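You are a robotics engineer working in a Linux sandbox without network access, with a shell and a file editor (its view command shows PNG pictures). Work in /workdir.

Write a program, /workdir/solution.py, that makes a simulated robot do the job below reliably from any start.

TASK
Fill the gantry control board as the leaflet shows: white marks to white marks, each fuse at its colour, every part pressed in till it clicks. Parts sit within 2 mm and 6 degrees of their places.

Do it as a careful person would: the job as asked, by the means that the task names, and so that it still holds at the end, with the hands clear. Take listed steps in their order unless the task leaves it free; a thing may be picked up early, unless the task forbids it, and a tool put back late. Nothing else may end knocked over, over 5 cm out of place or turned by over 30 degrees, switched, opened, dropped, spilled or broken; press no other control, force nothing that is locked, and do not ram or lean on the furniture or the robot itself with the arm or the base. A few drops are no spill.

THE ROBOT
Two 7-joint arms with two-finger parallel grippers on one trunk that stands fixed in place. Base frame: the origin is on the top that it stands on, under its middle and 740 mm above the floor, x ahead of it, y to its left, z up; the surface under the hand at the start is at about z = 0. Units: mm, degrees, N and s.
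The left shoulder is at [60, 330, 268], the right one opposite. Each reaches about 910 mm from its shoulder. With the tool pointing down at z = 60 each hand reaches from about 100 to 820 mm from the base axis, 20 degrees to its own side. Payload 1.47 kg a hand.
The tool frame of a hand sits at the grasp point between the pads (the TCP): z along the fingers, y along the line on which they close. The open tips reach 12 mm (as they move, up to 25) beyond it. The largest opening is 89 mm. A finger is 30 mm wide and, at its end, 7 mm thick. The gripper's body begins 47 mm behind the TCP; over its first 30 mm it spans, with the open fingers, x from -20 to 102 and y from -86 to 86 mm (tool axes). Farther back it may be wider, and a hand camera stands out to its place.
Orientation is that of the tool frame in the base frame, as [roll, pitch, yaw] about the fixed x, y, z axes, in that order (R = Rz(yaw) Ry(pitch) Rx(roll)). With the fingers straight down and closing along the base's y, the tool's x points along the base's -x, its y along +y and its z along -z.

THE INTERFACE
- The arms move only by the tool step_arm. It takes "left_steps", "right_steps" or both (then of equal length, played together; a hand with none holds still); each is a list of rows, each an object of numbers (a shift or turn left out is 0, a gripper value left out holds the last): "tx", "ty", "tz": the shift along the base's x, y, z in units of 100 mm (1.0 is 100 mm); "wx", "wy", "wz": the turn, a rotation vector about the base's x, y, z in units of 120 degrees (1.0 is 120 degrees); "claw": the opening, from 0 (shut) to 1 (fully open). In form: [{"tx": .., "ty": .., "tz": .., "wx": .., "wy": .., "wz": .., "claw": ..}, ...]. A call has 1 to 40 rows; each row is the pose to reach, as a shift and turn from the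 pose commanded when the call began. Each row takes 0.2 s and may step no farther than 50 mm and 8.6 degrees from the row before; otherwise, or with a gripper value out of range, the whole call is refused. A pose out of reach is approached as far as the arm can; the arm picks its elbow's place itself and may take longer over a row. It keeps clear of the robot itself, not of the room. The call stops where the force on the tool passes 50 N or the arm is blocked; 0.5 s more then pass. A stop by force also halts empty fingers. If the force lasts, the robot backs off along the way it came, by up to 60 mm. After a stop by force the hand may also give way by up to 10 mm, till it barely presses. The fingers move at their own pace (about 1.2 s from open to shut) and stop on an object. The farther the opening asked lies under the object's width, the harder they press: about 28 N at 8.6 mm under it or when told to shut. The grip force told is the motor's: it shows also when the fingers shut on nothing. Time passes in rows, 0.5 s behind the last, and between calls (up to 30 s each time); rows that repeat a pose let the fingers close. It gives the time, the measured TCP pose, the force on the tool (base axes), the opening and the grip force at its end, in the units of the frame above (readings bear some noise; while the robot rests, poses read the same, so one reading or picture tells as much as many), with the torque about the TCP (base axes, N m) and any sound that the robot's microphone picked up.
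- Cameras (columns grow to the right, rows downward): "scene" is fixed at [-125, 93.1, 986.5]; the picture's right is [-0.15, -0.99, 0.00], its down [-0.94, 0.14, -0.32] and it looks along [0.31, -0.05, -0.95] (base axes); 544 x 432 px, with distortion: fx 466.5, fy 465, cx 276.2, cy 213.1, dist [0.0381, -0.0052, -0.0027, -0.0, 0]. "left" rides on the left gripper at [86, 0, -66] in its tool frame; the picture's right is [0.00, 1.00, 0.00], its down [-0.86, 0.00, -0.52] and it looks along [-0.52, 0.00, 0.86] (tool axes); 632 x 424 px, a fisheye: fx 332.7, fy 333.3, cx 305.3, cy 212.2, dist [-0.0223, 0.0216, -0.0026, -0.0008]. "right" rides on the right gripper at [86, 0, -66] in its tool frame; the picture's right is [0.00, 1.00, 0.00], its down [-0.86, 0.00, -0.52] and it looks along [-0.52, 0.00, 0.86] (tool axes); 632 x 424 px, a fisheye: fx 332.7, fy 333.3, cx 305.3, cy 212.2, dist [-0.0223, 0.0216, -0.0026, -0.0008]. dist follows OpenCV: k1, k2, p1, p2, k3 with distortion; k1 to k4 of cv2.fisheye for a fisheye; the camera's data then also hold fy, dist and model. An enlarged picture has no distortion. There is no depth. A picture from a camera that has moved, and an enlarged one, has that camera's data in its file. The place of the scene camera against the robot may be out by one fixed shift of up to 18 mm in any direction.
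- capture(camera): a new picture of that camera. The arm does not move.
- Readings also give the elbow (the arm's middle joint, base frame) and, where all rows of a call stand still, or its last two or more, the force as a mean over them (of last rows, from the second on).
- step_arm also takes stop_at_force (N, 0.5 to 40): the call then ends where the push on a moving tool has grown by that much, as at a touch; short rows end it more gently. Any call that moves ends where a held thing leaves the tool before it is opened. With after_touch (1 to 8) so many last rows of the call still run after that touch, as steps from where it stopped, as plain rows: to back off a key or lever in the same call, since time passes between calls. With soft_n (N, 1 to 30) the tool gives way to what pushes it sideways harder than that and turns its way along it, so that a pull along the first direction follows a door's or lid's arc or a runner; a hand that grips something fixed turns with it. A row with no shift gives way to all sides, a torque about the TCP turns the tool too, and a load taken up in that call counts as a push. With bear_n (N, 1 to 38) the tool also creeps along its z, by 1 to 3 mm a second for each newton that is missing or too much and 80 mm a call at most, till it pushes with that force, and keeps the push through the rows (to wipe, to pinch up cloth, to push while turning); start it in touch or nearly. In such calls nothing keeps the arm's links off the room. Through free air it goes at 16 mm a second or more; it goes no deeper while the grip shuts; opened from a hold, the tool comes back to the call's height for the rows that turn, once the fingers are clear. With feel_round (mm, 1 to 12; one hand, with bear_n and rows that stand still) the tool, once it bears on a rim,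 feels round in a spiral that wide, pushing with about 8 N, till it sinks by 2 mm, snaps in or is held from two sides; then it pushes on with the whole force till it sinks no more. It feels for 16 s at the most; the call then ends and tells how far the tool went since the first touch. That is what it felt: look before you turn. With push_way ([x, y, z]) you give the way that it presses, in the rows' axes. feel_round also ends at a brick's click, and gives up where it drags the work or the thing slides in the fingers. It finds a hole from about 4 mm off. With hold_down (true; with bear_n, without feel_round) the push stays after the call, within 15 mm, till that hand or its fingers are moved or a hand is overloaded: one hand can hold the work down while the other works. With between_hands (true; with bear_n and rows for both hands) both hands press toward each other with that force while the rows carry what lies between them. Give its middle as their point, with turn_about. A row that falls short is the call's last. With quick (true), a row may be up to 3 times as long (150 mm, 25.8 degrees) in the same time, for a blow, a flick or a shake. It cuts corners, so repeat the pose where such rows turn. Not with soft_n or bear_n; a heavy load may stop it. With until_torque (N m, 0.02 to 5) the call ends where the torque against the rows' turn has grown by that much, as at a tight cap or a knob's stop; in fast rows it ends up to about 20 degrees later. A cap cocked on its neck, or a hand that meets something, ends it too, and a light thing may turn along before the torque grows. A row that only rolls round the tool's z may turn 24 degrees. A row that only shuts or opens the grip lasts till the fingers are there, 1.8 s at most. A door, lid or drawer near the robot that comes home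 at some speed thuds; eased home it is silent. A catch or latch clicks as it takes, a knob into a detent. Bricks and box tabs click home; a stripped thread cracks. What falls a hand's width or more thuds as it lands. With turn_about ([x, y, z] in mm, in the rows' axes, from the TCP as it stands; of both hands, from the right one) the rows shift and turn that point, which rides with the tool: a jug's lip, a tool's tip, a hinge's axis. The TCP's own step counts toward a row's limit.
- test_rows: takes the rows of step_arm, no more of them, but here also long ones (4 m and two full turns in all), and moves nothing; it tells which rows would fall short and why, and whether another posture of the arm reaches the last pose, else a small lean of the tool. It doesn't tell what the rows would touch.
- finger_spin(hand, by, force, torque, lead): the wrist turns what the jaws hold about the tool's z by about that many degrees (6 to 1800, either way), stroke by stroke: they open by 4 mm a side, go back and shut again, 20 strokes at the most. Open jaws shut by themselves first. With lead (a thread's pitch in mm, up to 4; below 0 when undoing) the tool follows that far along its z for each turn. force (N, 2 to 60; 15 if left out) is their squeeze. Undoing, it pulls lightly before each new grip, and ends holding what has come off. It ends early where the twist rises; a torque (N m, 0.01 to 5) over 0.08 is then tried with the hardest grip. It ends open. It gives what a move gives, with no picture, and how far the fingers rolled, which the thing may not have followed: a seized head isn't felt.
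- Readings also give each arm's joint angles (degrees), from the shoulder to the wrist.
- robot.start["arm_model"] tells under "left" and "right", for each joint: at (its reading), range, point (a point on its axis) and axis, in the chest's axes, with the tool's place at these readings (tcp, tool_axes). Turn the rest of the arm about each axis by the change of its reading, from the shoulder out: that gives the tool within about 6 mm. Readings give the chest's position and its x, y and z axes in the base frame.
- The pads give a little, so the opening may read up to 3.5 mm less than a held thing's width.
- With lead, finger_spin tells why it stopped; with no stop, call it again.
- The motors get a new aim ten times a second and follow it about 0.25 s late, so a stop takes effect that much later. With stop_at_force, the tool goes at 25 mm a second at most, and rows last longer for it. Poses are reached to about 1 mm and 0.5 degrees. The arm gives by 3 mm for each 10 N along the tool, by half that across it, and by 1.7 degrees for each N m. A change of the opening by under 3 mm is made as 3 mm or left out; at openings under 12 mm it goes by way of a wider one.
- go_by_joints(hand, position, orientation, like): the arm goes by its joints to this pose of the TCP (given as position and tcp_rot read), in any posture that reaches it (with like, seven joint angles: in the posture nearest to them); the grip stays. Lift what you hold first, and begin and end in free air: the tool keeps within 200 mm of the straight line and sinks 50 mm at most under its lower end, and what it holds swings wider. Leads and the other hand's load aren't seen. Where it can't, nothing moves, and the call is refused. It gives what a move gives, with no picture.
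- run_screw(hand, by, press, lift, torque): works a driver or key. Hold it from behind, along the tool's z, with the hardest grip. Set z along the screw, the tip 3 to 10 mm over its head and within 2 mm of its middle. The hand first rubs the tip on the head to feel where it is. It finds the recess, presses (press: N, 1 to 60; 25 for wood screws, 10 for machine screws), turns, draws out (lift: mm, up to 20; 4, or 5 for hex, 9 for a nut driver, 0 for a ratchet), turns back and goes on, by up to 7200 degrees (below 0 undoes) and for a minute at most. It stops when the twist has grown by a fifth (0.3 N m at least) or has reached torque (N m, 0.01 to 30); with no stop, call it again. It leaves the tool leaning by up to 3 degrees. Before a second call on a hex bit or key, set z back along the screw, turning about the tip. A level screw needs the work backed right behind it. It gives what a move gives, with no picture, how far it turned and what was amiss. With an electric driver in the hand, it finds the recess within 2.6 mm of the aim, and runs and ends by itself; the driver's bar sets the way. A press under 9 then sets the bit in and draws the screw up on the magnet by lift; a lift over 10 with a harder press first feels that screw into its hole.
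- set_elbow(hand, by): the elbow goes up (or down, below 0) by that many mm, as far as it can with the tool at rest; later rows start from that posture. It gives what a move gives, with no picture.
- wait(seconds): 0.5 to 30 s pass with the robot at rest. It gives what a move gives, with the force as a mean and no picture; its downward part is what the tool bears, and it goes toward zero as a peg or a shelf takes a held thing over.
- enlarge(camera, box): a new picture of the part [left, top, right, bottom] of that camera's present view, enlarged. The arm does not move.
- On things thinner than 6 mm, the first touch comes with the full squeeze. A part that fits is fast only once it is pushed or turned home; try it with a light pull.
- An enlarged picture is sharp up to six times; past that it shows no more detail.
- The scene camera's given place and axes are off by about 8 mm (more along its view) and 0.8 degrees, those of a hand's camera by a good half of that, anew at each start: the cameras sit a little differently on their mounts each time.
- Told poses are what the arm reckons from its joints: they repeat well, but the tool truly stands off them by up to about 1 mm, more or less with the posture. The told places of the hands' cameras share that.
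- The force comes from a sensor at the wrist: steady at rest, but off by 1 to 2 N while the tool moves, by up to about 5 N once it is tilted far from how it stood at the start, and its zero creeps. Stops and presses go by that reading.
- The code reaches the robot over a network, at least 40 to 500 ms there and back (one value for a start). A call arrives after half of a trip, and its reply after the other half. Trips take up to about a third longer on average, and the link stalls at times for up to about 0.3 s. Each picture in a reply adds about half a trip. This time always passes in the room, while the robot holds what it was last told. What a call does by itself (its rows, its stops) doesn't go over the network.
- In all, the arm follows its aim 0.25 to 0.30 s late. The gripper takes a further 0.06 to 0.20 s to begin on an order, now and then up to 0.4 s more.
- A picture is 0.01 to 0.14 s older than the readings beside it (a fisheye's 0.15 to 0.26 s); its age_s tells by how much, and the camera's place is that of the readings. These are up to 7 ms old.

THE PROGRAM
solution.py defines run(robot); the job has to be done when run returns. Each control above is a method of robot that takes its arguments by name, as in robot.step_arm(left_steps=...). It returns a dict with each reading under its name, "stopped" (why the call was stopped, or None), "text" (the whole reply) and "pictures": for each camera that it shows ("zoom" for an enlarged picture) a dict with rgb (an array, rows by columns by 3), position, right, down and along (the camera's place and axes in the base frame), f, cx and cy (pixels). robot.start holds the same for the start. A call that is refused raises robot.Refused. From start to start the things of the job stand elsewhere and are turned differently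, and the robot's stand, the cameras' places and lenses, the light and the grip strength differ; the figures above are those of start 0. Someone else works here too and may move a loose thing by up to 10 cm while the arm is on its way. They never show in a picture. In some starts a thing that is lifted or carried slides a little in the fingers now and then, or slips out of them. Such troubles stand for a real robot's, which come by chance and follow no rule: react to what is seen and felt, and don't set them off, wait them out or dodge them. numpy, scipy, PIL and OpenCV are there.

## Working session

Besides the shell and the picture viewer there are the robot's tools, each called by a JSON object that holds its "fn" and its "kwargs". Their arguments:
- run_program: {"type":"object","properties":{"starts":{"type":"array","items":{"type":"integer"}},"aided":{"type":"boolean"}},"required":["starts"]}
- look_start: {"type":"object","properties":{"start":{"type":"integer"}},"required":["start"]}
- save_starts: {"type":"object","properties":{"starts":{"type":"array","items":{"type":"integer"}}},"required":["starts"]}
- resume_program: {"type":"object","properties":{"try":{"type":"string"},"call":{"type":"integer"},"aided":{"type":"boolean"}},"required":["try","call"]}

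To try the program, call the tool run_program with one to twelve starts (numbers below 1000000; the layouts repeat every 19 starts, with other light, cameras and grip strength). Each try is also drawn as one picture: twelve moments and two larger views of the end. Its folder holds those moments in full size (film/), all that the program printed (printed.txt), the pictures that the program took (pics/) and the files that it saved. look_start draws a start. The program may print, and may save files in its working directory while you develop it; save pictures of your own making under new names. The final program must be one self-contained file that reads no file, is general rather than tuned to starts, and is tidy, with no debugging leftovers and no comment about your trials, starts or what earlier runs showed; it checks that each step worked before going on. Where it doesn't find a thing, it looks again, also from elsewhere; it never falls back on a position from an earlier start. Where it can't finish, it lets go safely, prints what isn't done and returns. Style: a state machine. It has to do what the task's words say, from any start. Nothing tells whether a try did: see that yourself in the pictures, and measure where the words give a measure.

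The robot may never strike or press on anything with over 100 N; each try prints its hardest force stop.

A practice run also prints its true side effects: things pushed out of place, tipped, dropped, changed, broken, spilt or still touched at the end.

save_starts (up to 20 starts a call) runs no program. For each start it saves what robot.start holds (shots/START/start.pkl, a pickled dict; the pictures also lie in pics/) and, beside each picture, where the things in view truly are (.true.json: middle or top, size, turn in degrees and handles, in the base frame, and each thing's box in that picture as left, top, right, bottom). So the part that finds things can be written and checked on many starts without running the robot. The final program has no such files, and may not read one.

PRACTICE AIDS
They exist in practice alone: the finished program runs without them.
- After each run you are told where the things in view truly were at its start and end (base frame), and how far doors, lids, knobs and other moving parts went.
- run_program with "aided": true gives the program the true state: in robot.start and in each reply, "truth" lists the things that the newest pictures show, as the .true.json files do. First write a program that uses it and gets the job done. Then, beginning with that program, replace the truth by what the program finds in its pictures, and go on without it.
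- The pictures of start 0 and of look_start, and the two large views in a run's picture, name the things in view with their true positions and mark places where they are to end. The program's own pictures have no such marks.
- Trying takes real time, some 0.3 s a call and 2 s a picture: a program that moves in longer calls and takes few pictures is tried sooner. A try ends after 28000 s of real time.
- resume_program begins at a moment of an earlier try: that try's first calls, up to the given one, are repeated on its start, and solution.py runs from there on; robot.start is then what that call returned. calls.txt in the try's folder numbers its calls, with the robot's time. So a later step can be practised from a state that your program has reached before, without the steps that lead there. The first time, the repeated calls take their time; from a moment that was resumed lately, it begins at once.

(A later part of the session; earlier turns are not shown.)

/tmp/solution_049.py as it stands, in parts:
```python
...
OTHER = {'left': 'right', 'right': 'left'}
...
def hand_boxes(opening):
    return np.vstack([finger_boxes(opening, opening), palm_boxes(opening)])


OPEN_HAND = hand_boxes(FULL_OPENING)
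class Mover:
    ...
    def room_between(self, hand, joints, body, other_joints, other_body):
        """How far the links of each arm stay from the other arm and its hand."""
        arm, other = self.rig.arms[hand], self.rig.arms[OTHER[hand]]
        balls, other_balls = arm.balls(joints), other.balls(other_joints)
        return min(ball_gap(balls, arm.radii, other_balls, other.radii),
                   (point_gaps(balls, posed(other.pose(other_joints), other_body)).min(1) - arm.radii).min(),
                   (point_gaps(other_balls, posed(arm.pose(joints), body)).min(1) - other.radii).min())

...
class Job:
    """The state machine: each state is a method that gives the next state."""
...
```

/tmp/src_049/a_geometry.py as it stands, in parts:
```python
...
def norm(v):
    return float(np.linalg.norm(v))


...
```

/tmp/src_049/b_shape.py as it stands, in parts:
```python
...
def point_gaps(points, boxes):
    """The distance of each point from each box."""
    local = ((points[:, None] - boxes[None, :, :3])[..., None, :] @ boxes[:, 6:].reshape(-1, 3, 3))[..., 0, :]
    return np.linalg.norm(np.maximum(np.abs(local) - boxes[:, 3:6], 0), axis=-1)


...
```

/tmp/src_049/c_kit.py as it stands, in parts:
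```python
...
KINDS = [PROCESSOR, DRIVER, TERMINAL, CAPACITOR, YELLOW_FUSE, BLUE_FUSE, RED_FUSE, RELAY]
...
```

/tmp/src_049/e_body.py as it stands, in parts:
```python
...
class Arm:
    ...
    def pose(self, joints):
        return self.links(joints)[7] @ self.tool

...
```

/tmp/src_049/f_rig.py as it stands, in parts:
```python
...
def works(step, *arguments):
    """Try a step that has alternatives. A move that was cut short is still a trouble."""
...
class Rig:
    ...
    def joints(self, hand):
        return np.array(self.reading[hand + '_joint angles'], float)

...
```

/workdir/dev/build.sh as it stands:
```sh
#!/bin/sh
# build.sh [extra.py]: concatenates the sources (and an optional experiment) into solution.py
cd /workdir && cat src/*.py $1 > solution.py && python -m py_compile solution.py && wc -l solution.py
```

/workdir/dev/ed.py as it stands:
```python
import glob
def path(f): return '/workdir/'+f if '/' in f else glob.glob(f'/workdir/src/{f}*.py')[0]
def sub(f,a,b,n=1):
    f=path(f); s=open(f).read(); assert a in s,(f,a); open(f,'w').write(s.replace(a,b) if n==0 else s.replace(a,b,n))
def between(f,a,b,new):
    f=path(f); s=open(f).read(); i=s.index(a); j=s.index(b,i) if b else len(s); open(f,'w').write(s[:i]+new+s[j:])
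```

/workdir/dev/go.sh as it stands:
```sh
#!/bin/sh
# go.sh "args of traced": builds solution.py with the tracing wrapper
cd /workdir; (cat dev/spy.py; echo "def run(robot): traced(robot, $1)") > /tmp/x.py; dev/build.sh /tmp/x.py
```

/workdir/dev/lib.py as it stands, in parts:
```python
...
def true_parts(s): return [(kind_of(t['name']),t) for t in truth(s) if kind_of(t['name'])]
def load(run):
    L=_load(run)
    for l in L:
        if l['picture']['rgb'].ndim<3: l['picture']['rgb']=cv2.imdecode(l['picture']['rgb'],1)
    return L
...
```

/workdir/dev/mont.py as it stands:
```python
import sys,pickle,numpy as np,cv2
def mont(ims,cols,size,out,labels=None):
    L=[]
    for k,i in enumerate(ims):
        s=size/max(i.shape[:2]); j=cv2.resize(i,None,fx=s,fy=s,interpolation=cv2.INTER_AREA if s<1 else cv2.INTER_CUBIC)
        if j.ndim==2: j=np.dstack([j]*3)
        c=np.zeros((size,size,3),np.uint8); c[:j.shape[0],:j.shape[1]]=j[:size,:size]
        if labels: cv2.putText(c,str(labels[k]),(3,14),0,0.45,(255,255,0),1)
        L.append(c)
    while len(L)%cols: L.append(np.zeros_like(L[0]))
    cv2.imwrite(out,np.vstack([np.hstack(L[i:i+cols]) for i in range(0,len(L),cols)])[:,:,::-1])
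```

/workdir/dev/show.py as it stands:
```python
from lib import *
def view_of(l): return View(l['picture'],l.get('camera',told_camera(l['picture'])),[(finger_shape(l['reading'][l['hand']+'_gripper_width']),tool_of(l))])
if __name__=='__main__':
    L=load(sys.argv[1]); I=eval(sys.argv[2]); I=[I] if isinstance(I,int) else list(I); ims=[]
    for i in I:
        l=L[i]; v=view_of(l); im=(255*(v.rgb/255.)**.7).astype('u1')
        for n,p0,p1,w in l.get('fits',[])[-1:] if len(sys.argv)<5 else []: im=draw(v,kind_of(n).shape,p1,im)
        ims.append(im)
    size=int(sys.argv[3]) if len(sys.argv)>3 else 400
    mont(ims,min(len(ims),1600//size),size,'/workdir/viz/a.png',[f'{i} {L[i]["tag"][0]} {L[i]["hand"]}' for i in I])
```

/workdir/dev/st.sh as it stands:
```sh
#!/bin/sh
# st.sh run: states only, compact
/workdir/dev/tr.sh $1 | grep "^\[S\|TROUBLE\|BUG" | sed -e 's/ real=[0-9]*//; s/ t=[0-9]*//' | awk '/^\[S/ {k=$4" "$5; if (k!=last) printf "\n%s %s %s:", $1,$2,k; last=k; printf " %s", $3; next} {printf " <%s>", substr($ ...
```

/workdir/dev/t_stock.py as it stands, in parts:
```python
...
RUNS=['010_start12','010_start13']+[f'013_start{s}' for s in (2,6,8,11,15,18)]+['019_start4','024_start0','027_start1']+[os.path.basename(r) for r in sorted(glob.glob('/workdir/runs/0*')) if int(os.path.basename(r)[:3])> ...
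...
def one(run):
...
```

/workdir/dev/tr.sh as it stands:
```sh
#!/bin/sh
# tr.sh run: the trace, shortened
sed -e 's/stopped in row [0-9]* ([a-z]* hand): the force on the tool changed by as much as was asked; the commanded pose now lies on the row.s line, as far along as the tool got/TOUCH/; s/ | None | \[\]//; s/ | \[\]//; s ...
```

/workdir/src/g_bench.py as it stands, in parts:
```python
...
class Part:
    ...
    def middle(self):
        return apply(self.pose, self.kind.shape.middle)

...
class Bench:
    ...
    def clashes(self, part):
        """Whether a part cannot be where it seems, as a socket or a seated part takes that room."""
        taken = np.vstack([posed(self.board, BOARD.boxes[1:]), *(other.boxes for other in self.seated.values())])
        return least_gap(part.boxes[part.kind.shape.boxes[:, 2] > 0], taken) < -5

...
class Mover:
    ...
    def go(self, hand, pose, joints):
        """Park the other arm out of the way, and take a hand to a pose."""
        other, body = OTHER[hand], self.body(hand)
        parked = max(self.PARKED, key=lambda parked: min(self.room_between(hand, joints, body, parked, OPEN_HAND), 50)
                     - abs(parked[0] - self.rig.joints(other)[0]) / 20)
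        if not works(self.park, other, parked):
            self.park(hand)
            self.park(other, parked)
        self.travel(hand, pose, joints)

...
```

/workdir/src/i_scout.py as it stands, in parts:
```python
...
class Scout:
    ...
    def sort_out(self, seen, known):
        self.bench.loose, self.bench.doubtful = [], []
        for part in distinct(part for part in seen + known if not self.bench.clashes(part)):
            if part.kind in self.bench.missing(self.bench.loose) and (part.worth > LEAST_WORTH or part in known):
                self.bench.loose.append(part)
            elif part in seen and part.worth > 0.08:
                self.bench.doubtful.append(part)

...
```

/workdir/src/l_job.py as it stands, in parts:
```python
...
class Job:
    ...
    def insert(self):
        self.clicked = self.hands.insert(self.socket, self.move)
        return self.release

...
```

```bash
cd /workdir && grep -n -i -A22 "def fuse" src/c_kit.py | head -70; grep -n -B2 -A32 "class Kind" src/c_kit.py | head -90; dev/tr.sh 049_start105 | awk '/S138/{f=1} f' | head -14 | cut -c1-230; python3 dev/show.py 049_start105 '[119,122,126,130,134,138]' 400 >/dev/null 2>&1; ls -la viz/a.png
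```

```text
118:def fuse_kind(colour):
119-    shape = Shape().box(colour, about(19), about(5.4), (0, 12.9), radius=0.5)
120-    for x in (-4.75, 4.75):
121-        shape.box('metal', about(5.4, x), about(0.7), (-6.95, 0))
122-    holds = [Hold(0, 19, (0, 0, 6.5), (0, 2.7, 6.4)), Hold(1, 5.4, (0, 0, 6.5), (9.5, 0, 6.4)),
123-             Hold(2, 19.85, (0, 0, 3), (7.5, 2.7, 0), True)]
124-    twins = turns_about((0, 0, 6.45), [turn(Y, 180)])
125-    return Kind(colour + ' fuse', shape.finish(0.6), (colour,), holds, [Y, X, -Z], twins, 8.0, turns=(0, 180))
126-
127-
128-def relay_kind():
129-    shape = Shape().box('black', about(27), about(27), (0, 25), radius=1.2).mark('white', (-11.9, -8.1), about(20.2), 25)
130-    shape.mark('print', (0, 4), about(20), 25, outlined=())
131-    for y in (-8.45, 8.45):
132-        shape.box('pins', about(6.3), about(0.8, y), (-10, 0))
133-    shape.box('pins', about(0.8, 8.45), about(6.3), (-10, 0)).box('pins', about(6.3, -8.5), about(0.8), (-10, 0))
134-    holds = [Hold(1, 27, (0, 0, 12.5), (13.5, 0, 12.5)), Hold(0, 27, (0, 0, 12.5), (0, 13.5, 12.5)),
135-             Hold(2, 35, (0, 0, 7.5), (9, 9, 0), True)]
136-    return Kind('relay', shape.finish(), ('black',), holds, [Z], turns_about((0, 0, 12.5), CUBE_TURNS), 15.0)
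137-
138-
139-PROCESSOR, DRIVER, TERMINAL, CAPACITOR, RELAY = (
140-    make() for make in (processor_kind, driver_kind, terminal_kind, capacitor_kind, relay_kind))
26-
27-@dataclass(eq=False)
28:class Kind:
29-    """Rests are the directions that usually point up, twins the motions after which
30-    a part looks much the same, and turns the ways round in which it may be seated."""
31-    name: str
32-    shape: Shape
33-    colours: tuple
34-    holds: list
35-    rests: list
36-    twins: list
37-    grip_depth: float
38-    turns: tuple = (0,)
39-    round: bool = False
40-
41-    def angle_between(self, first, second):
42-        """How far two poses are turned from each other, but for what makes no difference."""
43-        if self.round:
44-            return lean(first[:3, :3].T @ second[:3, 2])
45-        return min(gap(first @ turn(Z, a), second)[1] for a in self.turns)
46-
47-
48-def turns_about(point, rotations):
49-    return [shift(*point) @ rotation @ inverse(shift(*point)) for rotation in rotations]
50-
51-
52-HALF_TURNS = [turn(axis, 180) for axis in (X, Y, Z)]
53-CUBE_TURNS = [frame(rotation) for rotation in Rotation.create_group('O').as_matrix() if np.trace(rotation) < 2.5]
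54-
55-
56-def processor_kind():
57-    shape = Shape().box('navy', about(50), about(22.1), (2.5, 4)).mark('white', (-24.35, -20.85), about(11.8), 4)
58-    for y in (-7.65, 7.65):
59-        shape.mark('pins', about(39), about(1, y), 4, outlined=()).bump(about(39), about(1, y), (4, 5.3))
60-    shape.box('metal', about(26, -1), about(12), (4, 12.9), radius=0.5)
[S138 c689 t=1041 real=1141] pick 10 A
 #692 right {'saf': 4.0} pos [344.4, -35.4, 41.0] F [-0.4, 0.1, 0.4] w 28.8 g 0.0
 #693 right {} pos [344.4, -35.5, 41.1] F [-0.1, 0.4, 0.9] w 19.2 g 24.1
[S139 c695 t=1048 real=1145] route 10 A
 held#139 red fuse worth 0.67 sup 0.91 moved [-0.17 -0.09 -0.24] turned [0.01 0.2 0.18]
[S140 c697 t=1049 real=1146] lay_down 10 A
 #700 right {'saf': 4.0} pos [203.1, -123.4, 28.3] F [-0.7, 0.3, 1.0] w 19.2 g 23.7 | TOUCH
 #701 right {} pos [203.1, -123.4, 28.3] F [-0.2, 0.5, 0.1] w 30.5 g 0.1
[S141 c703 t=1059 real=1153] locate 10 A
 #706 right {} pos [195.9, -98.0, 112.7] F [-0.2, 0.3, 0.3] w 88.8 g 0.0
 inspect [210.08 -123.24 2.18] (([211.08, -123.02, 2.34]), ([-0., 1., 0.]), 0.67)
[S142 c715 t=1077 real=1167] approach 10 A
 plan [211.08 -123.02 2.74] ('right', 6.7, 'hold0 w19 +13 z[0. -1. -0.] x[0. 0. -1.] tip[0. -2.13 -11.01] A18')
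 #716 right {} pos [260.4, -174.4, 91.4] F [-0.6, 0.7, 0.1] w 32.4 g 0.1
-rw-r--r-- 1 agent agent 1166777 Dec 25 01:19 viz/a.png
```

```bash
cd /workdir && cat > /tmp/t_room.py <<'EOF'
import pickle, sys
import numpy as np
exec(open('/tmp/solution_049.py').read())
class R: pass
r = R(); r.start = pickle.load(open('/workdir/runs/049_start126/start.pkl','rb'))
job = Job(r); m = job.mover
now = np.array([90,15,-3,127,36,19,123.])
body = hand_boxes(12.7)
for a in np.linspace(0,1,11):
    j = m.PARKED[1]*(1-a) + m.PARKED[0]*a
    print(j.round(), round(m.room_between('right', now, body, j, OPEN_HAND),1))
for j in ([-42,-22,3,123,2,83,58],[-40,-31,15,129,8,81,45]):
    print(j, m.room_between('right', now, body, np.array(j,float), OPEN_HAND))
# all refusals in the traced runs: model's room between the arms at the refused goal
import glob
for f in sorted(glob.glob('/workdir/runs/04[39]_*/moves.pkl')):
    M = pickle.load(open(f,'rb'))
    for mv in M:
        if 'hand' not in mv['k']: continue
        h = mv['k']['hand']; o = OTHER[h]; like = np.array(mv['k']['like'])
        ispark = min(np.abs(like-p)[:6].max() for p in m.PARKED) < 1
        if not ispark: continue
        room = m.room_between(o, np.array(mv['last'][o+'_joint angles']), hand_boxes(mv['last'][o+'_gripper_width']), like, OPEN_HAND)
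        if room < 45 or (not mv['ok'] and np.abs(like - mv['last'][h+'_joint angles']).max() > 25): print(f.split('/')[3], h, mv['ok'], like[0], np.round(mv['last'][h+'_joint angles'][0]), round(room), np.round(mv['last'][o+'_position']))
EOF
python3 /tmp/t_room.py | head -70
```

```text
[-90.   0.   0. 103.   0.  90.   0.] 20.3
[-83.  -3.   0. 106.   0.  89.   0.] 20.3
[-76.  -6.   0. 108.   0.  88.   0.] 20.3
[-69.  -9.   0. 111.   0.  87.   0.] 20.3
[-62. -12.   0. 114.   0.  86.   0.] 15.1
[-55. -15.   0. 116.   0.  85.   0.] 7.4
[-48. -18.   0. 119.   0.  84.   0.] 0.1
[-41. -21.   0. 122.   0.  83.   0.] -6.2
[-34. -24.   0. 125.   0.  82.   0.] -11.1
[-27. -27.   0. 127.   0.  81.   0.] -14.1
[-20. -30.   0. 130.   0.  80.   0.] -14.8
[-42, -22, 3, 123, 2, 83, 58] -5.255279384450333
[-40, -31, 15, 129, 8, 81, 45] -6.2430823524458035
043_start2003 left True -90.0 -82.0 32 [219. 177. 175.]
043_start2003 left True -90.0 -82.0 35 [242. 208. 175.]
043_start2004 right True -90.0 -82.0 31 [ 140. -214.   91.]
043_start2004 left True -90.0 -81.0 -3 [174. 215. 110.]
043_start2005 left True -90.0 -82.0 22 [125. 216. 112.]
043_start2007 left True -90.0 -81.0 39 [ 92. 124. 103.]
043_start2008 left True -90.0 -78.0 14 [184. 208. 103.]
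043_start2010 right True -90.0 -79.0 26 [ 198. -292.   86.]
043_start2011 left True -90.0 -81.0 38 [219. 154. 175.]
043_start2011 left True -90.0 -79.0 23 [164. 190. 109.]
043_start2012 left True -90.0 -81.0 -8 [220. 361. 106.]
043_start2014 left True -90.0 -81.0 23 [122. 215. 103.]
043_start2014 right True -90.0 -80.0 4 [ 166. -230.   92.]
043_start2015 left True -90.0 -82.0 33 [219. 176. 175.]
043_start2015 left True -90.0 -82.0 36 [242. 207. 175.]
049_start104 left True -90.0 -81.0 -3 [172. 215. 110.]
049_start107 left True -90.0 -81.0 30 [219. 179. 175.]
049_start107 left True -90.0 -81.0 32 [241. 211. 175.]
049_start107 left True -90.0 -82.0 2 [234. 335.  98.]
049_start112 left True -90.0 -79.0 -9 [220. 362. 106.]
049_start126 left True -90.0 -80.0 3 [235. 334.  98.]
049_start126 left True -90.0 -81.0 41 [ 92. 123. 103.]
049_start126 left False -20.0 -81.0 -9 [ 85. 218. 102.]
049_start126 left False -20.0 -50.0 -9 [ 85. 218. 102.]
049_start126 left False -20.0 -42.0 -9 [ 85. 218. 102.]
049_start126 left False -20.0 -42.0 -9 [ 85. 218. 102.]
049_start126 left False -20.0 -42.0 -9 [ 85. 218. 102.]
049_start126 left False -20.0 -40.0 -9 [ 85. 218. 102.]
049_start126 left False -20.0 -41.0 -9 [ 85. 218. 102.]
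049_start126 left False -20.0 -41.0 -9 [ 85. 218. 102.]
049_start126 left False -20.0 -40.0 -9 [ 85. 218. 102.]
049_start126 left False -20.0 -40.0 -9 [ 85. 218. 102.]
049_start126 left False -20.0 -40.0 -9 [ 85. 218. 102.]
049_start126 left False -20.0 -40.0 -9 [ 85. 218. 102.]
049_start126 left False -20.0 -40.0 -9 [ 85. 218. 102.]
049_start88 left True -90.0 -82.0 28 [219. 181. 175.]
049_start88 left True -90.0 -82.0 31 [241. 212. 175.]
049_start88 left True -90.0 -82.0 1 [235. 334.  99.]
049_start88 left True -90.0 -82.0 40 [ 92. 123. 103.]
049_start88 left False -20.0 -81.0 -26 [ 85. 217. 102.]
049_start88 left False -20.0 -64.0 -26 [ 85. 217. 102.]
049_start96 left True -90.0 -82.0 32 [219. 176. 175.]
049_start96 left True -90.0 -82.0 36 [241. 207. 175.]
```

View /workdir/viz/a.png

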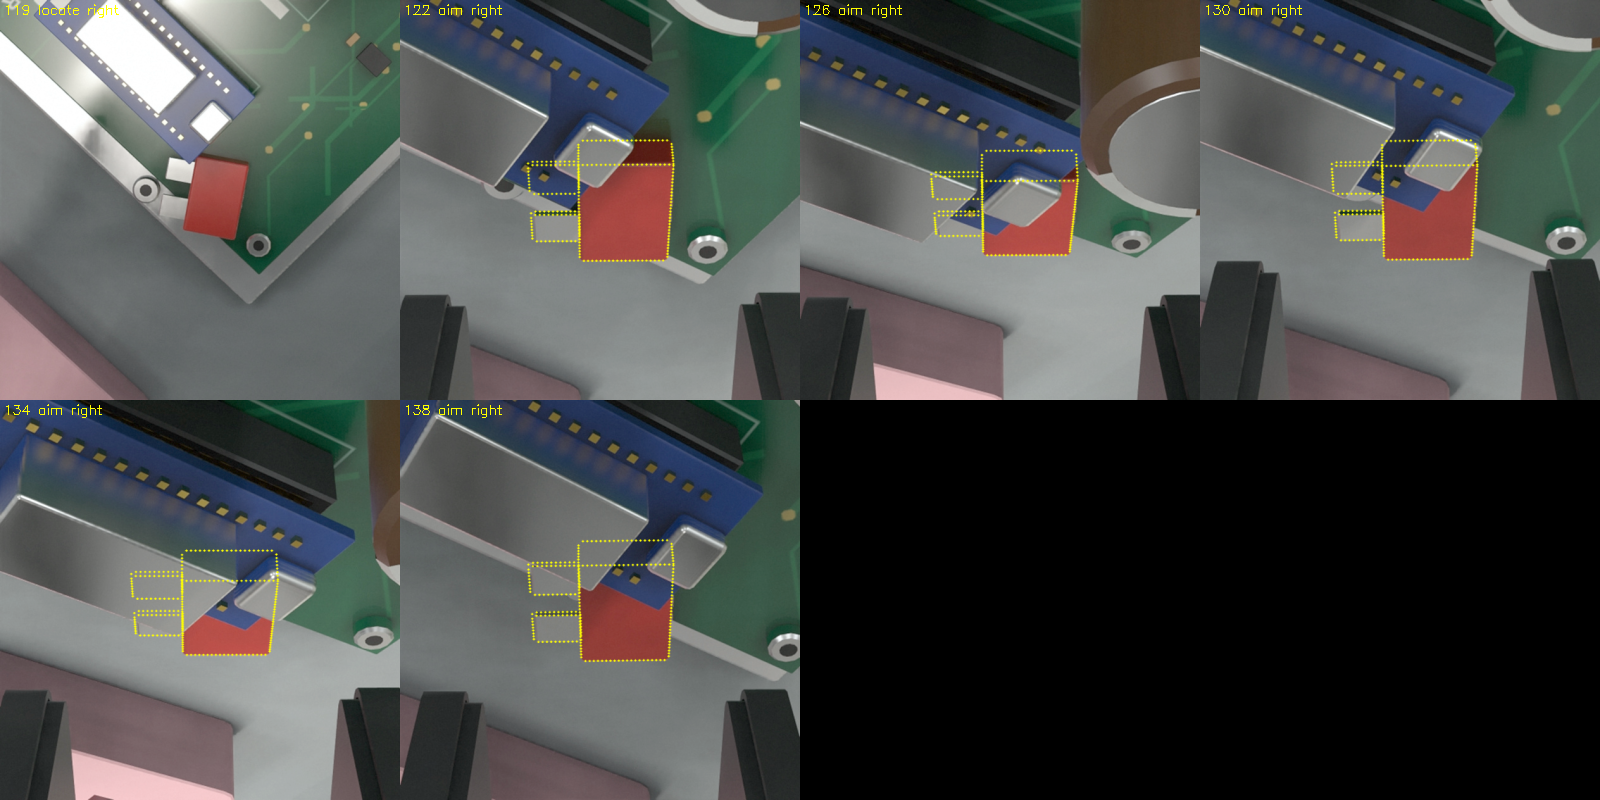

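```bash
cd /workdir && for r in 049_start105 043_start2005 049_start104 043_start2003 043_start2004 043_start2011; do echo $r; dev/tr.sh $r | grep -m1 "stock#" | cut -c1-900; done; sed -n 1,400p src/h_finding.py | grep -n -A28 "^def distinct"; grep -n -A32 "^def find_parts" src/h_finding.py; cat dev/t_stock.py
```

```text
049_start105
 stock#21 relay [326, 370, 18] t0 0.81; relay [122, 221, 17] t0 0.76; yellow [190, -141, 3] t90 0.68; driver [505, 360, 11] t0 0.59; proces [144, 126, 9] t1 0.57; termin [404, 233, 12] t0 0.54; blue f [171, -1, 3] t90 0.53; termin [403, -8, 6] t90 0.51; driver [368, 296, 11] t1 0.50; driver [219, 368, 11] t0 0.50; termin [233, -257, 12] t0 0.48; red fu [132, -11, 10] t90 0.36; capaci [141, -4, 9] t90 0.34 || doubtful red fu [151, -10, 10] t180 0.29; red fu [349, -24, 15] t90 0.28; relay [301, 78, 28] t1 0.20; capaci [248, 112, 33] t90 0.15
043_start2005
 stock#21 relay [326, 370, 18] t0 0.81; relay [122, 220, 18] t0 0.78; yellow [190, -141, 3] t90 0.63; termin [404, 232, 12] t0 0.58; driver [506, 359, 11] t1 0.58; proces [146, 125, 9] t1 0.56; blue f [172, -1, 3] t90 0.54; termin [404, -9, 6] t90 0.54; driver [368, 296, 11] t0 0.53; termin [233, -258, 12] t0 0.52; driver [219, 368, 11] t0 0.50; red fu [133, -11, 10] t90 0.39; capaci [142, -5, 9] t90 0.37 || doubtful red fu [351, -25, 15] t90 0.32; blue f [358, 294, 10] t180 0.26; capaci [248, 113, 33] t90 0.15; yellow [370, -344, 9] t90 0.14
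049_start104
 stock#21 relay [172, 221, 17] t0 0.82; relay [416, 239, 17] t0 0.73; proces [281, 271, 9] t1 0.61; yellow [227, -147, 3] t90 0.61; driver [327, 309, 12] t0 0.52; driver [393, 114, 11] t0 0.50; capaci [203, -238, 9] t90 0.50; termin [413, -264, 12] t0 0.50; driver [403, -93, 11] t0 0.48; termin [265, -178, 6] t90 0.47; termin [83, -25, 12] t0 0.45; blue f [155, -173, 3] t90 0.43; red fu [243, -75, 15] t90 0.38 || doubtful red fu [194, -244, 10] t90 0.31; blue f [292, 259, 10] t179 0.26; blue f [286, 288, 10] t179 0.23; capaci [312, 384, 9] t90 0.23
043_start2003
 stock#19 relay [150, 401, 17] t0 0.83; relay [318, 431, 17] t0 0.71; proces [433, 383, 9] t0 0.64; yellow [460, 87, 3] t90 0.60; termin [238, 47, 12] t0 0.57; driver [245, 354, 11] t0 0.57; driver [333, 371, 11] t0 0.56; blue f [338, 62, 3] t90 0.56; termin [467, 144, 12] t0 0.55; driver [183, 268, 11] t1 0.54; termin [559, -120, 12] t1 0.50; capaci [202, -57, 9] t90 0.50; red fu [401, 76, 15] t90 0.37 || doubtful capaci [258, -333, 9] t90 0.14; red fu [279, 172, 21] t90 0.14
043_start2004
 stock#21 relay [173, 221, 18] t0 0.82; relay [417, 238, 17] t0 0.81; yellow [228, -146, 3] t90 0.63; proces [283, 271, 9] t1 0.59; driver [328, 309, 12] t0 0.57; driver [393, 114, 11] t0 0.55; driver [404, -93, 11] t0 0.48; blue f [155, -173, 3] t90 0.46; capaci [202, -239, 9] t90 0.45; termin [413, -264, 12] t0 0.43; termin [265, -179, 6] t89 0.42; termin [84, -25, 12] t0 0.42; red fu [244, -74, 15] t90 0.36 || doubtful capaci [455, 383, 9] t90 0.26; red fu [193, -245, 10] t90 0.25; blue f [293, 258, 10] t179 0.23; capaci [247, 115, 33] t90 0.14
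043_start2011
 stock#20 relay [165, 191, 17] t0 0.71; driver [383, 434, 11] t0 0.67; relay [286, 373, 17] t0 0.67; blue f [276, -107, 3] t90 0.61; proces [226, 193, 9] t1 0.60; termin [263, -174, 12] t0 0.54; yellow [187, 27, 3] t90 0.53; driver [176, 75, 11] t1 0.52; termin [478, 147, 12] t0 0.51; driver [348, 328, 11] t1 0.46; termin [142, -57, 12] t0 0.46; capaci [419, -182, 9] t90 0.45; red fu [272, 56, 16] t96 0.33 || doubtful red fu [258, -366, 7] t6 0.23; red fu [297, -359, 6] t6 0.21; capaci [260, -382, 9] t90 0.20; red fu [277, 131, 18] t79 0.19
457:def find_parts(view, kinds, bench):
458-    """The parts of these kinds that a view seems to show. A black part's spot takes in its shadow."""
459-    parts = [part_at_rest(view, kind, view.project(spot), bench, (0.7 if 'black' in kind.colours else 0.45) * kind.shape.span)
460-             for kind in kinds for spot, _ in spots_of(view, kind, bench.seated.values())[:18]]
461-    return [part for part in parts if part and part.worth > LEAST_WORTH]
462-
463-
464-def distinct(parts):
465-    """Of sightings that overlap, only the best. Parts of different kinds may lie partly on each other."""
466-    def apart(part, other):
467-        share = 0.42 if part.kind is other.kind else 0.25
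468-        return norm((part.middle - other.middle)[:2]) > share * (part.kind.shape.span + other.kind.shape.span)
469-
470-    kept = []
471-    for part in sorted(parts, key=lambda part: -part.worth):
472-        if all(apart(part, other) for other in kept):
473-            kept.append(part)
474-    return kept
475-
476-
477-def board_in(view, board):
478-    """A fit of the board in one view, from a guess of its pose that may be some centimetres off."""
479-    fits = [fit_edges([view], BOARD, board, spring(2, 0.5), (1.5, 0.8, 0.5))]
480-    turns, middle = [turn(Z, heading(board[:3, 0]) + a) for a in (-2, 0, 2)], apply(board, COARSE_BOARD.middle)
481-    for height in (0, -7, 7, -14, 14):
482-        if fits[-1].support < 0.65:
483-            _, guess = best_matches(view, COARSE_BOARD, turns, middle + height * Z, 22, 1, 44)[0]
484-            guess = fit_edges([view], BOARD, guess, spring(6, 0.7), (6, 5, 4, 3, 2)).pose
485-            fits.append(fit_edges([view], BOARD, guess, spring(2, 0.5), (1.5, 0.8, 0.5)))
486-    return max(fits, key=lambda fit: fit.support)
487-
488-
489-def calibrate(views, board):
"""replays take_stock on the first tour of logged runs"""
from show import *
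RUNS=['010_start12','010_start13']+[f'013_start{s}' for s in (2,6,8,11,15,18)]+['019_start4','024_start0','027_start1']+[os.path.basename(r) for r in sorted(glob.glob('/workdir/runs/0*')) if int(os.path.basename(r)[:3])>=28]
class Stub: pass
def setup(run):
    if not os.path.exists(f'/workdir/runs/{run}/bench.pkl'):
        from t_kin import true_bench
        L=load(run); bd,lf,ho,_=true_bench(int(run.split('start')[1])); corr={h:np.eye(4) for h in HANDS}
        V=[(l['hand'],View(l['picture'],told_camera(l['picture']),[(finger_shape(88.7),tool_of(l))])) for l in L if abs(tool_of(l)[2,3]-175)<2]
        try: bd,corr=calibrate(V,bd)
        except Exception as e: print('no calibration',run,e)
        pickle.dump(dict(board=bd,leaflet=lf,holder=ho,corr=corr),open(f'/workdir/runs/{run}/bench.pkl','wb'))
    b=pickle.load(open(f'/workdir/runs/{run}/bench.pkl','rb')); L=load(run)
    if not L or (isinstance(L[0]['tag'][0],str) and L[0]['tag'][0]!='survey'): return
    m=Stub(); m.rig=None; m.bench=Bench(board=b['board'],leaflet=b['leaflet'],holder=b['holder']); views=[]
    for l in L[:12]:
        if tool_of(l)[2,3]<230: continue
        v=View(l['picture'],told_camera(l['picture'])@b['corr'][l['hand']],[(finger_shape(88.7),tool_of(l)),(CARD,b['leaflet']@CARD_IN_LEAFLET)]); views.append(v)
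    return Scout(m),views
def one(run):
    r=setup(run)
    if not r: return
    sc,views=r; t=time.time(); sc.take_stock(views); s=int(run.split('start')[1]); T=true_parts(s); b=sc.bench
    near=lambda p,k,c:p.kind is k and norm((p.middle-c)[:2])<18
    print(f'== {run} views {len(views)} cpu {time.time()-t:.0f} least', ' '.join(f'{p.kind.name[:6]} {p.worth:.2f}' for p in sorted(b.loose,key=lambda p:p.worth)[:3]))
    for k,t in T:
        if not any(near(p,k,t['centre']) for p in b.loose):
            D=sorted([p for p in b.doubtful if p.kind is k],key=lambda p:-p.worth)
            print('   missing',k.name,t['centre'],t['tilt'],'doubtful:',[(near(p,k,t['centre']),round(float(p.worth),2),p.middle[:2].round().tolist()) for p in D[:4]])
    for p in b.loose:
        if not any(near(p,k,t['centre']) for k,t in T): print('   false',p.kind.name,p.middle,round(p.worth,2))
    print('   doubtful',[(p.kind.name[:6],round(float(p.worth),2)) for p in sorted(b.doubtful,key=lambda p:-p.worth)[:4]]); sys.stdout.flush()
if __name__=='__main__':
    for run in eval('RUNS'+(sys.argv[1] if len(sys.argv)>1 else '')): one(run)
```

```bash
cd /workdir && nproc && cat > dev/t_stock3.py <<'EOF'
from t_stock import *
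from multiprocessing import Pool
import io, contextlib
def job(run):
    s = io.StringIO()
    with contextlib.redirect_stdout(s): one(run)
    return s.getvalue()
if __name__ == '__main__':
    runs = [r for r in RUNS if r[:3] in sys.argv[1:]]
    with Pool(4) as p:
        for t in p.imap(job, runs): print(t, end='', flush=True)
EOF
grep -n "src\|solution" dev/show.py dev/h.py dev/lib.py | head; grep -n "def true_parts" -A12 dev/*.py | head -24; grep -n "LEAST_WORTH =" src/*.py; cd dev; time python3 t_stock3.py 043 049 > /tmp/stock_before.txt 2>&1; grep -v doubtful\ /tmp/stock_before.txt 2>/dev/null </dev/null; grep -B1 -E "missing|false" /tmp/stock_before.txt | cut -c1-200
```

```text
2
dev/lib.py:3:for _f in sorted(glob.glob('/workdir/src/*.py')): exec(compile(open(_f).read(),_f,'exec'))
dev/lib.py:19:def true_parts(s): return [(kind_of(t['name']),t) for t in truth(s) if kind_of(t['name'])]
dev/lib.py-20-def load(run):
dev/lib.py-21-    L=_load(run)
dev/lib.py-22-    for l in L:
dev/lib.py-23-        if l['picture']['rgb'].ndim<3: l['picture']['rgb']=cv2.imdecode(l['picture']['rgb'],1)
dev/lib.py-24-    return L
dev/lib.py-25-def _load(run):
dev/lib.py-26-    return pickle.load(open(glob.glob(f'/workdir/runs/{run}*/log.pkl')[0] if not os.path.isdir(f'/workdir/runs/{run}') else f'/workdir/runs/{run}/log.pkl','rb'))
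dev/lib.py-27-def tool_of(l,h=None):
dev/lib.py-28-    h=h or l['hand']; r=l['reading']; return frame(Rotation.from_euler('xyz',r[h+'_tcp_rot'],degrees=True).as_matrix(),r[h+'_position'])
dev/lib.py-29-SURVEYS={13:'010_start13',12:'010_start12',**{s:f'013_start{s}' for s in (2,6,8,11,15,18)}}
Still running in the background as job /tmp/bash_jobs.1000/8a5cf8ba28b3 (pid 16400).
```

```bash
cd /workdir && cat /tmp/stock_before.txt | cut -c1-220 | head -60; grep -n "LEAST_WORTH" src/*.py
```

```text
== 043_start2003 views 12 cpu 248 least red fu 0.37 termin 0.48 capaci 0.50
   doubtful [('capaci', 0.14), ('relay', 0.13)]
== 043_start2004 views 12 cpu 203 least red fu 0.35 termin 0.38 termin 0.41
   doubtful [('capaci', 0.27), ('capaci', 0.27), ('capaci', 0.25), ('blue f', 0.24)]
== 043_start2005 views 12 cpu 182 least capaci 0.37 red fu 0.39 driver 0.50
   missing red fuse [350.0, -24.0, 15.0] 90 doubtful: [(True, 0.31, [351.0, -25.0]), (False, 0.25, [152.0, -10.0])]
   false red fuse [132.67 -11.25   9.56] 0.39
   doubtful [('red fu', 0.31), ('blue f', 0.26), ('red fu', 0.25), ('capaci', 0.15)]
== 043_start2006 views 12 cpu 192 least termin 0.37 capaci 0.39 termin 0.49
   doubtful [('yellow', 0.52), ('yellow', 0.29), ('blue f', 0.28), ('yellow', 0.27)]
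== 043_start2007 views 12 cpu 225 least red fu 0.41 driver 0.50 termin 0.53
   doubtful [('blue f', 0.26), ('blue f', 0.16), ('capaci', 0.15), ('relay', 0.15)]
== 043_start2008 views 12 cpu 207 least termin 0.41 yellow 0.48 driver 0.49
   doubtful [('capaci', 0.26), ('red fu', 0.26), ('capaci', 0.26), ('capaci', 0.25)]
== 043_start2010 views 12 cpu 182 least blue f 0.40 yellow 0.47 termin 0.48
   doubtful [('blue f', 0.24), ('capaci', 0.15)]
== 043_start2011 views 12 cpu 194 least red fu 0.33 termin 0.44 capaci 0.45
   doubtful [('red fu', 0.2), ('capaci', 0.2), ('capaci', 0.19), ('red fu', 0.15)]
== 043_start2012 views 12 cpu 197 least yellow 0.33 termin 0.47 termin 0.53
   doubtful [('red fu', 0.25), ('blue f', 0.24), ('blue f', 0.22), ('yellow', 0.18)]
src/h_finding.py:5:LEAST_WORTH, SURE_WORTH = 0.22, 0.28
src/h_finding.py:461:    return [part for part in parts if part and part.worth > LEAST_WORTH]
src/i_scout.py:100:            if part.kind in self.bench.missing(self.bench.loose) and (part.worth > LEAST_WORTH or part in known):
```

```bash
cd /workdir && kill -- -$(cat /tmp/bash_jobs.1000/8a5cf8ba28b3/pid); cat > dev/t_inside.py <<'EOF'
from lib import *
import os
for f in sorted(glob.glob('/workdir/runs/0[34]*/snaps.pkl')):
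    run = f.split('/')[3]; S = pickle.load(open(f, 'rb'))
    if not S or min(S) > 120: continue
    d = S[min(S)]; s = int(run.split('start')[1]); T = true_parts(s % 19)
    P = [Part(next(k for k in KINDS if k.name == t[0]), t[1], t[2]) for t in d['loose'] + d['doubtful']]
    for i, p in enumerate(P):
        true = any(p.kind is k and norm((p.middle - t['centre'])[:2]) < 12 for k, t in T)
        gaps = [(point_gaps(p.middle[None], o.boxes).min(), o.kind.name, o.worth) for o in P if o.kind.shape.span > p.kind.shape.span]
        g = min(gaps, default=(99,))
        if g[0] < 8 and (true or p.worth > 0.24) or (not true and i < len(d['loose'])) or (true and i >= len(d['loose'])):
            print(run, 'loose' if i < len(d['loose']) else 'doubt', 'TRUE ' if true else 'false', p.kind.name[:8], round(p.worth, 2), 'in', g[1:2], round(g[0], 1), g[2:] and round(g[2], 2))
print([(k.name, round(k.shape.span, 1)) for k in KINDS])
EOF
cd dev; timeout 500 python3 t_inside.py 2>&1 | tail -70
```

```text
030_start51 doubt false red fuse 0.29 in ('capacitor',) 0.0 0.46
031_start42 doubt false red fuse 0.29 in ('capacitor',) 0.0 0.59
031_start50 doubt false blue fus 0.3 in ('processor',) 0.0 0.62
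037_start58 doubt false yellow f 0.24 in ('terminal block',) 2.6 0.54
037_start67 loose TRUE  red fuse 0.33 in ('relay',) 0.9 0.16
037_start70 doubt false red fuse 0.28 in ('capacitor',) 0.0 0.47
037_start74 doubt false blue fus 0.26 in ('processor',) 0.0 0.61
037_start75 doubt false red fuse 0.25 in ('capacitor',) 0.0 0.67
038_start1008 doubt false yellow f 0.26 in ('terminal block',) 3.5 0.49
038_start1011 doubt false red fuse 0.27 in ('capacitor',) 0.0 0.62
038_start1013 doubt false blue fus 0.25 in ('processor',) 0.0 0.71
038_start1023 doubt false blue fus 0.3 in ('processor',) 0.0 0.69
038_start1023 doubt false blue fus 0.26 in ('processor',) 0.0 0.69
039_start1101 doubt false blue fus 0.31 in ('processor',) 0.0 0.67
043_start2004 doubt false red fuse 0.25 in ('capacitor',) 0.0 0.45
043_start2005 loose false red fuse 0.39 in ('capacitor',) 0.0 0.37
043_start2005 doubt TRUE  red fuse 0.32 in ('terminal block',) 43.8 0.54
043_start2005 doubt false blue fus 0.26 in ('driver',) 0.0 0.53
043_start2006 doubt false blue fus 0.29 in ('processor',) 0.0 0.64
043_start2007 doubt false blue fus 0.27 in ('processor',) 0.0 0.67
043_start2008 doubt false red fuse 0.26 in ('capacitor',) 0.0 0.56
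043_start2010 doubt false blue fus 0.26 in ('processor',) 0.0 0.62
043_start2013 doubt false blue fus 0.27 in ('processor',) 0.0 0.69
043_start2013 doubt false blue fus 0.24 in ('processor',) 0.0 0.69
043_start2014 doubt false blue fus 0.28 in ('processor',) 0.0 0.66
043_start2015 loose TRUE  red fuse 0.73 in ('capacitor',) 0.0 0.25
049_start100 doubt false blue fus 0.31 in ('driver',) 0.0 0.5
049_start104 loose TRUE  red fuse 0.38 in ('capacitor',) 0.0 0.16
049_start104 doubt false red fuse 0.31 in ('capacitor',) 0.0 0.5
049_start104 doubt false blue fus 0.26 in ('processor',) 0.0 0.61
049_start105 loose false red fuse 0.36 in ('capacitor',) 0.0 0.34
049_start105 doubt false red fuse 0.29 in ('capacitor',) 0.0 0.34
049_start105 doubt TRUE  red fuse 0.28 in ('terminal block',) 43.9 0.51
049_start107 doubt false blue fus 0.25 in ('processor',) 0.0 0.63
049_start88 doubt false blue fus 0.25 in ('processor',) 0.0 0.65
049_start95 doubt false blue fus 0.24 in ('processor',) 0.0 0.64
049_start96 loose TRUE  red fuse 0.71 in ('capacitor',) 0.0 0.23
049_start96 doubt false blue fus 0.26 in ('driver',) 0.0 0.57
049_start96 doubt false blue fus 0.25 in ('processor',) 0.0 0.59
[('processor', 28.9), ('driver', 19.1), ('terminal block', 17.5), ('capacitor', 23.3), ('yellow fuse', 14.0), ('blue fuse', 14.0), ('red fuse', 14.0), ('relay', 25.9)]
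```

```bash
cd /workdir && python3 - <<'EOF'
import sys; sys.path.insert(0,'dev')
from ed import *
sub('h', '''def board_in(view, board):''', '''def is_piece_of(part, other):
    """Whether a sighting lies inside a larger and likely one."""
    return (other.kind.shape.span > part.kind.shape.span and other.worth > 0.3
            and point_gaps(part.middle[None], other.boxes).min() < 1)


def board_in(view, board):''')
sub('i', '''        self.bench.loose, self.bench.doubtful = [], []
        for part in distinct(part for part in seen + known if not self.bench.clashes(part)):
''', '''        """Enter the best sightings first, and last those that may be mere pieces of other parts."""
        parts = distinct(part for part in seen + known if not self.bench.clashes(part))
        self.bench.loose, self.bench.doubtful = [], []
        for part in sorted(parts, key=lambda part: any(is_piece_of(part, other) for other in parts)):
''')
sub('g', '''        """Park the other arm out of the way, and take a hand to a pose."""
        other, body = OTHER[hand], self.body(hand)
        parked = max(self.PARKED, key=lambda parked: min(self.room_between(hand, joints, body, parked, OPEN_HAND), 50)
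                     - abs(parked[0] - self.rig.joints(other)[0]) / 20)
        if not works(self.park, other, parked):
''', '''        """Park the other arm out of the way, and take a hand to a pose. A hand that hinders the parking leaves first."""
        other, body, swivel = OTHER[hand], self.body(hand), self.rig.joints(OTHER[hand])[0]
        parked = max(self.PARKED, key=lambda parked: min(self.room_between(hand, joints, body, parked, OPEN_HAND), 50)
                     - abs(parked[0] - swivel) / 20)
        hinders = (abs(parked[0] - swivel) > 30
                   and self.room_between(hand, self.rig.joints(hand), body, parked, OPEN_HAND) < self.AIR)
        if hinders or not works(self.park, other, parked):
''')
EOF
awk 'length > 132' src/*.py | head; dev/go.sh "state=('049_start126',76), only=[]"
```

```text
2893 solution.py
```

{"fn": "resume_program", "kwargs": {"try": "049_start126", "call": 342}}

```text
start 126: the program ran to its end; ended at 1538 s after 519 calls; force stops 1, the hardest at 50 N; side effects: none; picture: runs/050_start126/film.png
truly, at the start (base frame, mm): purple stepper driver middle [361.0, 370.0, 12.0], turned 34.0 degrees; green terminal block middle [91.0, 123.0, 12.0], turned -109.0 degrees; purple stepper driver middle [234.0, 372.0, 12.0], turned -178.0 degrees; green terminal block middle [79.0, 232.0, 12.0], turned 113.0 degrees; purple stepper driver middle [321.0, 439.0, 12.0], turned 77.0 degrees; green terminal block middle [143.0, 65.0, 7.0], turned -80.0 degrees; red fuse middle [300.0, 58.0, 7.0], turned 92.0 degrees; blue fuse middle [345.0, 81.0, 3.0], turned -89.0 degrees; yellow fuse middle [235.0, -22.0, 3.0], turned 36.0 degrees; black relay middle [314.0, 379.0, 18.0], turned 16.0 degrees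; black relay middle [278.0, 496.0, 18.0], turned 35.0 degrees; blue processor module middle [54.0, 448.0, 10.0], turned 134.0 degrees; brown capacitor middle [116.0, -93.0, 9.0], turned 114.0 degrees; control board leaflet middle [504.0, 207.0, 133.0], turned -88.0 degrees; dark output flange middle [252.0, 700.0, 26.0], turned -80.0 degrees; pink parts holder middle [175.0, -41.0, 8.0], turned -65.0 degrees
truly, at the end (base frame, mm): purple stepper driver middle [251.0, 227.0, 26.0], turned -89.0 degrees; green terminal block middle [301.0, 227.0, 26.0], turned -90.0 degrees; purple stepper driver middle [251.0, 179.0, 26.0], turned -90.0 degrees; green terminal block middle [301.0, 179.0, 27.0], turned -90.0 degrees; purple stepper driver middle [251.0, 275.0, 26.0], turned -90.0 degrees; green terminal block middle [301.0, 275.0, 26.0], turned -91.0 degrees; red fuse middle [195.0, 176.0, 24.0], turned -90.0 degrees; blue fuse middle [195.0, 146.0, 24.0], turned -90.0 degrees; yellow fuse middle [195.0, 116.0, 24.0], turned -90.0 degrees; black relay middle [197.0, 226.0, 32.0], turned -91.0 degrees; black relay middle [197.0, 278.0, 32.0], turned -90.0 degrees; blue processor module middle [267.0, 92.0, 24.0], turned -90.0 degrees; brown capacitor middle [277.0, 136.0, 34.0], turned -90.0 degrees; wooden puzzle frame middle [265.0, -490.0, 9.0], turned -90.0 degrees; pink puzzle piece middle [290.0, -325.0, 16.0], turned 176.0 degrees; control board leaflet middle [504.0, 207.0, 133.0], turned -88.0 degrees
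20 A: the left fingers shut to 14 mm and not on the yellow fuse.
15 A: the left fingers shut to 0 mm and not on the blue fuse.
All parts are seated.
time 1537.9 real 668 seated 13
```

```bash
cd /workdir && dev/tr.sh 050_start126 | head -12 | cut -c1-200; grep -c REFUSED runs/050_start126/trace.txt; dev/tr.sh 050_start126 | grep -B14 -A10 'passed its limit' | cut -c1-300; dev/st.sh 050_start126 | cut -c1-1500
```

```text
[S0 c342 t=592 real=0] insert MOTOR Z
 held#0 terminal block worth 0.39 sup 0.80 moved [0.11 -0.14 2.59] turned [-0.03 0.21 0.04]
 goal [301.47 196.84 53.25] from here [-8.5 0.24 -13.22 0.06 0.06 -0.08] hold0 w13 +13 z[-0. -0.42 -0.91] x[-0. 0.91 -0.42] tip[0.14 7.15 8.7] A86
 held#1 terminal block worth 0.41 sup 0.82 moved [0.01 -0.14 -0.03] turned [-0. 0.06 0.02]
 goal [301.55 196.56 53.18] from here [-5.07 0.06 -10.68 0.09 0.11 -0.1] hold0 w13 +13 z[-0. -0.42 -0.91] x[-0. 0.91 -0.42] tip[0.13 7.13 8.67] A88
 #355 right {'bear_n': 28, 'push_way': [-0.0, -0.0, -1.0], 'feel_round': 3} pos [301.3, 197.2, 52.7] F [-0.3, -1.5, 2.8] w 12.7 g 28.0 | stopped in row 3 (right hand): it sank and bears again, or is h
[S1 c355 t=619 real=20] release MOTOR Z
 #356 right {} pos [301.3, 197.2, 52.6] F [-0.1, -0.7, 1.5] w 20.0 g 0.1
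[S2 c358 t=622 real=21] verify MOTOR Z
 height#2 0.7056013413963163
[S3 c360 t=624 real=23] choose MOTOR Z
[S4 c360 t=624 real=23] review None
0
 #563 right {} pos [193.9, 116.1, 52.1] F [0.7, -0.6, 0.7] w 12.0 g 0.1
[S39 c565 t=1018 real=295] verify 20 A
 height#40 0.17893755876052486
[S40 c567 t=1019 real=297] choose 20 A
[S41 c567 t=1019 real=297] locate 15 A
 #571 left {} pos [357.5, 83.9, 116.1] F [-0.2, 0.0, 0.1] w 88.4 g 0.1
 inspect [342.79 80.87 2.63] (([343.85, 80.54, 2.66]), ([0., 1., -0.]), 0.61)
[S42 c579 t=1039 real=311] approach 15 A
 plan [343.85 80.54 2.73] ('left', 11.8, 'hold2 w19.85 +13 z[-0. -1. 0.] x[-1. 0. 0.] tip[6. -2.18 3.] A74')
 #580 left {} pos [311.7, 71.8, 112.3] F [-0.1, 0.3, 0.4] w 32.5 g 0.1
[S43 c581 t=1047 real=315] aim 15 A
 followed#44 blue fuse worth 0.74 sup 0.84 moved [0.25 0.52 0.03] turned [0.06 -0.23 -0.14]
[S44 c583 t=1049 real=317] pick 15 A
 #586 left {'saf': 4.0} pos [349.9, 80.1, 24.5] F [0.4, 0.6, 0.5] w 32.5 g 0.0 | TOUCH
 #588 left {} pos [350.2, 77.3, 29.3] F [-0.7, 1.3, 2.3] w 0.0 g 22.2 | stopped in row 2 (left hand): the force on the tool passed its limit at 50 N (the readings are from after the stop); the commanded pose is now the measured one
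 #589 left {} pos [350.3, 77.1, 29.3] F [0.1, 0.4, 0.4] w 32.8 g 0.2
 TROUBLE the left fingers shut to 0 mm and not on the blue fuse
[S45 c589 t=1059 real=321] recover 15 A
[S46 c591 t=1061 real=322] locate 15 A
 #593 left {} pos [349.4, 75.4, 116.6] F [0.0, 0.0, 0.6] w 88.9 g 0.0
 inspect [344.1 81.06 2.76] (([344.01, 85.81, 3.]), ([0., 1., -0.]), 0.64)
[S47 c602 t=1078 real=333] approach 15 A
 plan [344.01 85.81 2.76] ('left', 11.8, 'hold2 w19.85 +13 z[-0. -1. 0.] x[-1. 0. 0.] tip[5.99 -2.19 3.] A74')
 #603 left {} pos [327.3, 117.5, 109.4] F [0.0, 0.8, -0.2] w 32.8 g 0.0
[S48 c605 t=1092 real=339] aim 15 A

[S0 c342] MOTOR Z: insert release verify choose
[S4 c360] None : review choose
[S6 c374] 2200 uF: locate approach aim pick route pass_over route insert release verify press verify choose
[S19 c446] 20 A: locate approach aim pick <the left fingers shut to 14 mm and not o> recover locate approach aim pick route lay_down locate approach aim pick route pass_over route insert release verify choose
[S41 c567] 15 A: locate approach aim pick <the left fingers shut to 0 mm and not on> recover locate approach aim pick route lay_down locate approach aim pick route pass_over route insert release verify choose
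[S63 c687] 10 A: locate approach aim pick route lay_down locate approach aim pick route pass_over route insert release verify choose
[S80 c779] RELAY A: locate approach aim pick route insert release verify choose
[S89 c808] RELAY B: locate approach aim pick route insert release verify choose
[S98 c835] None : review finish
```

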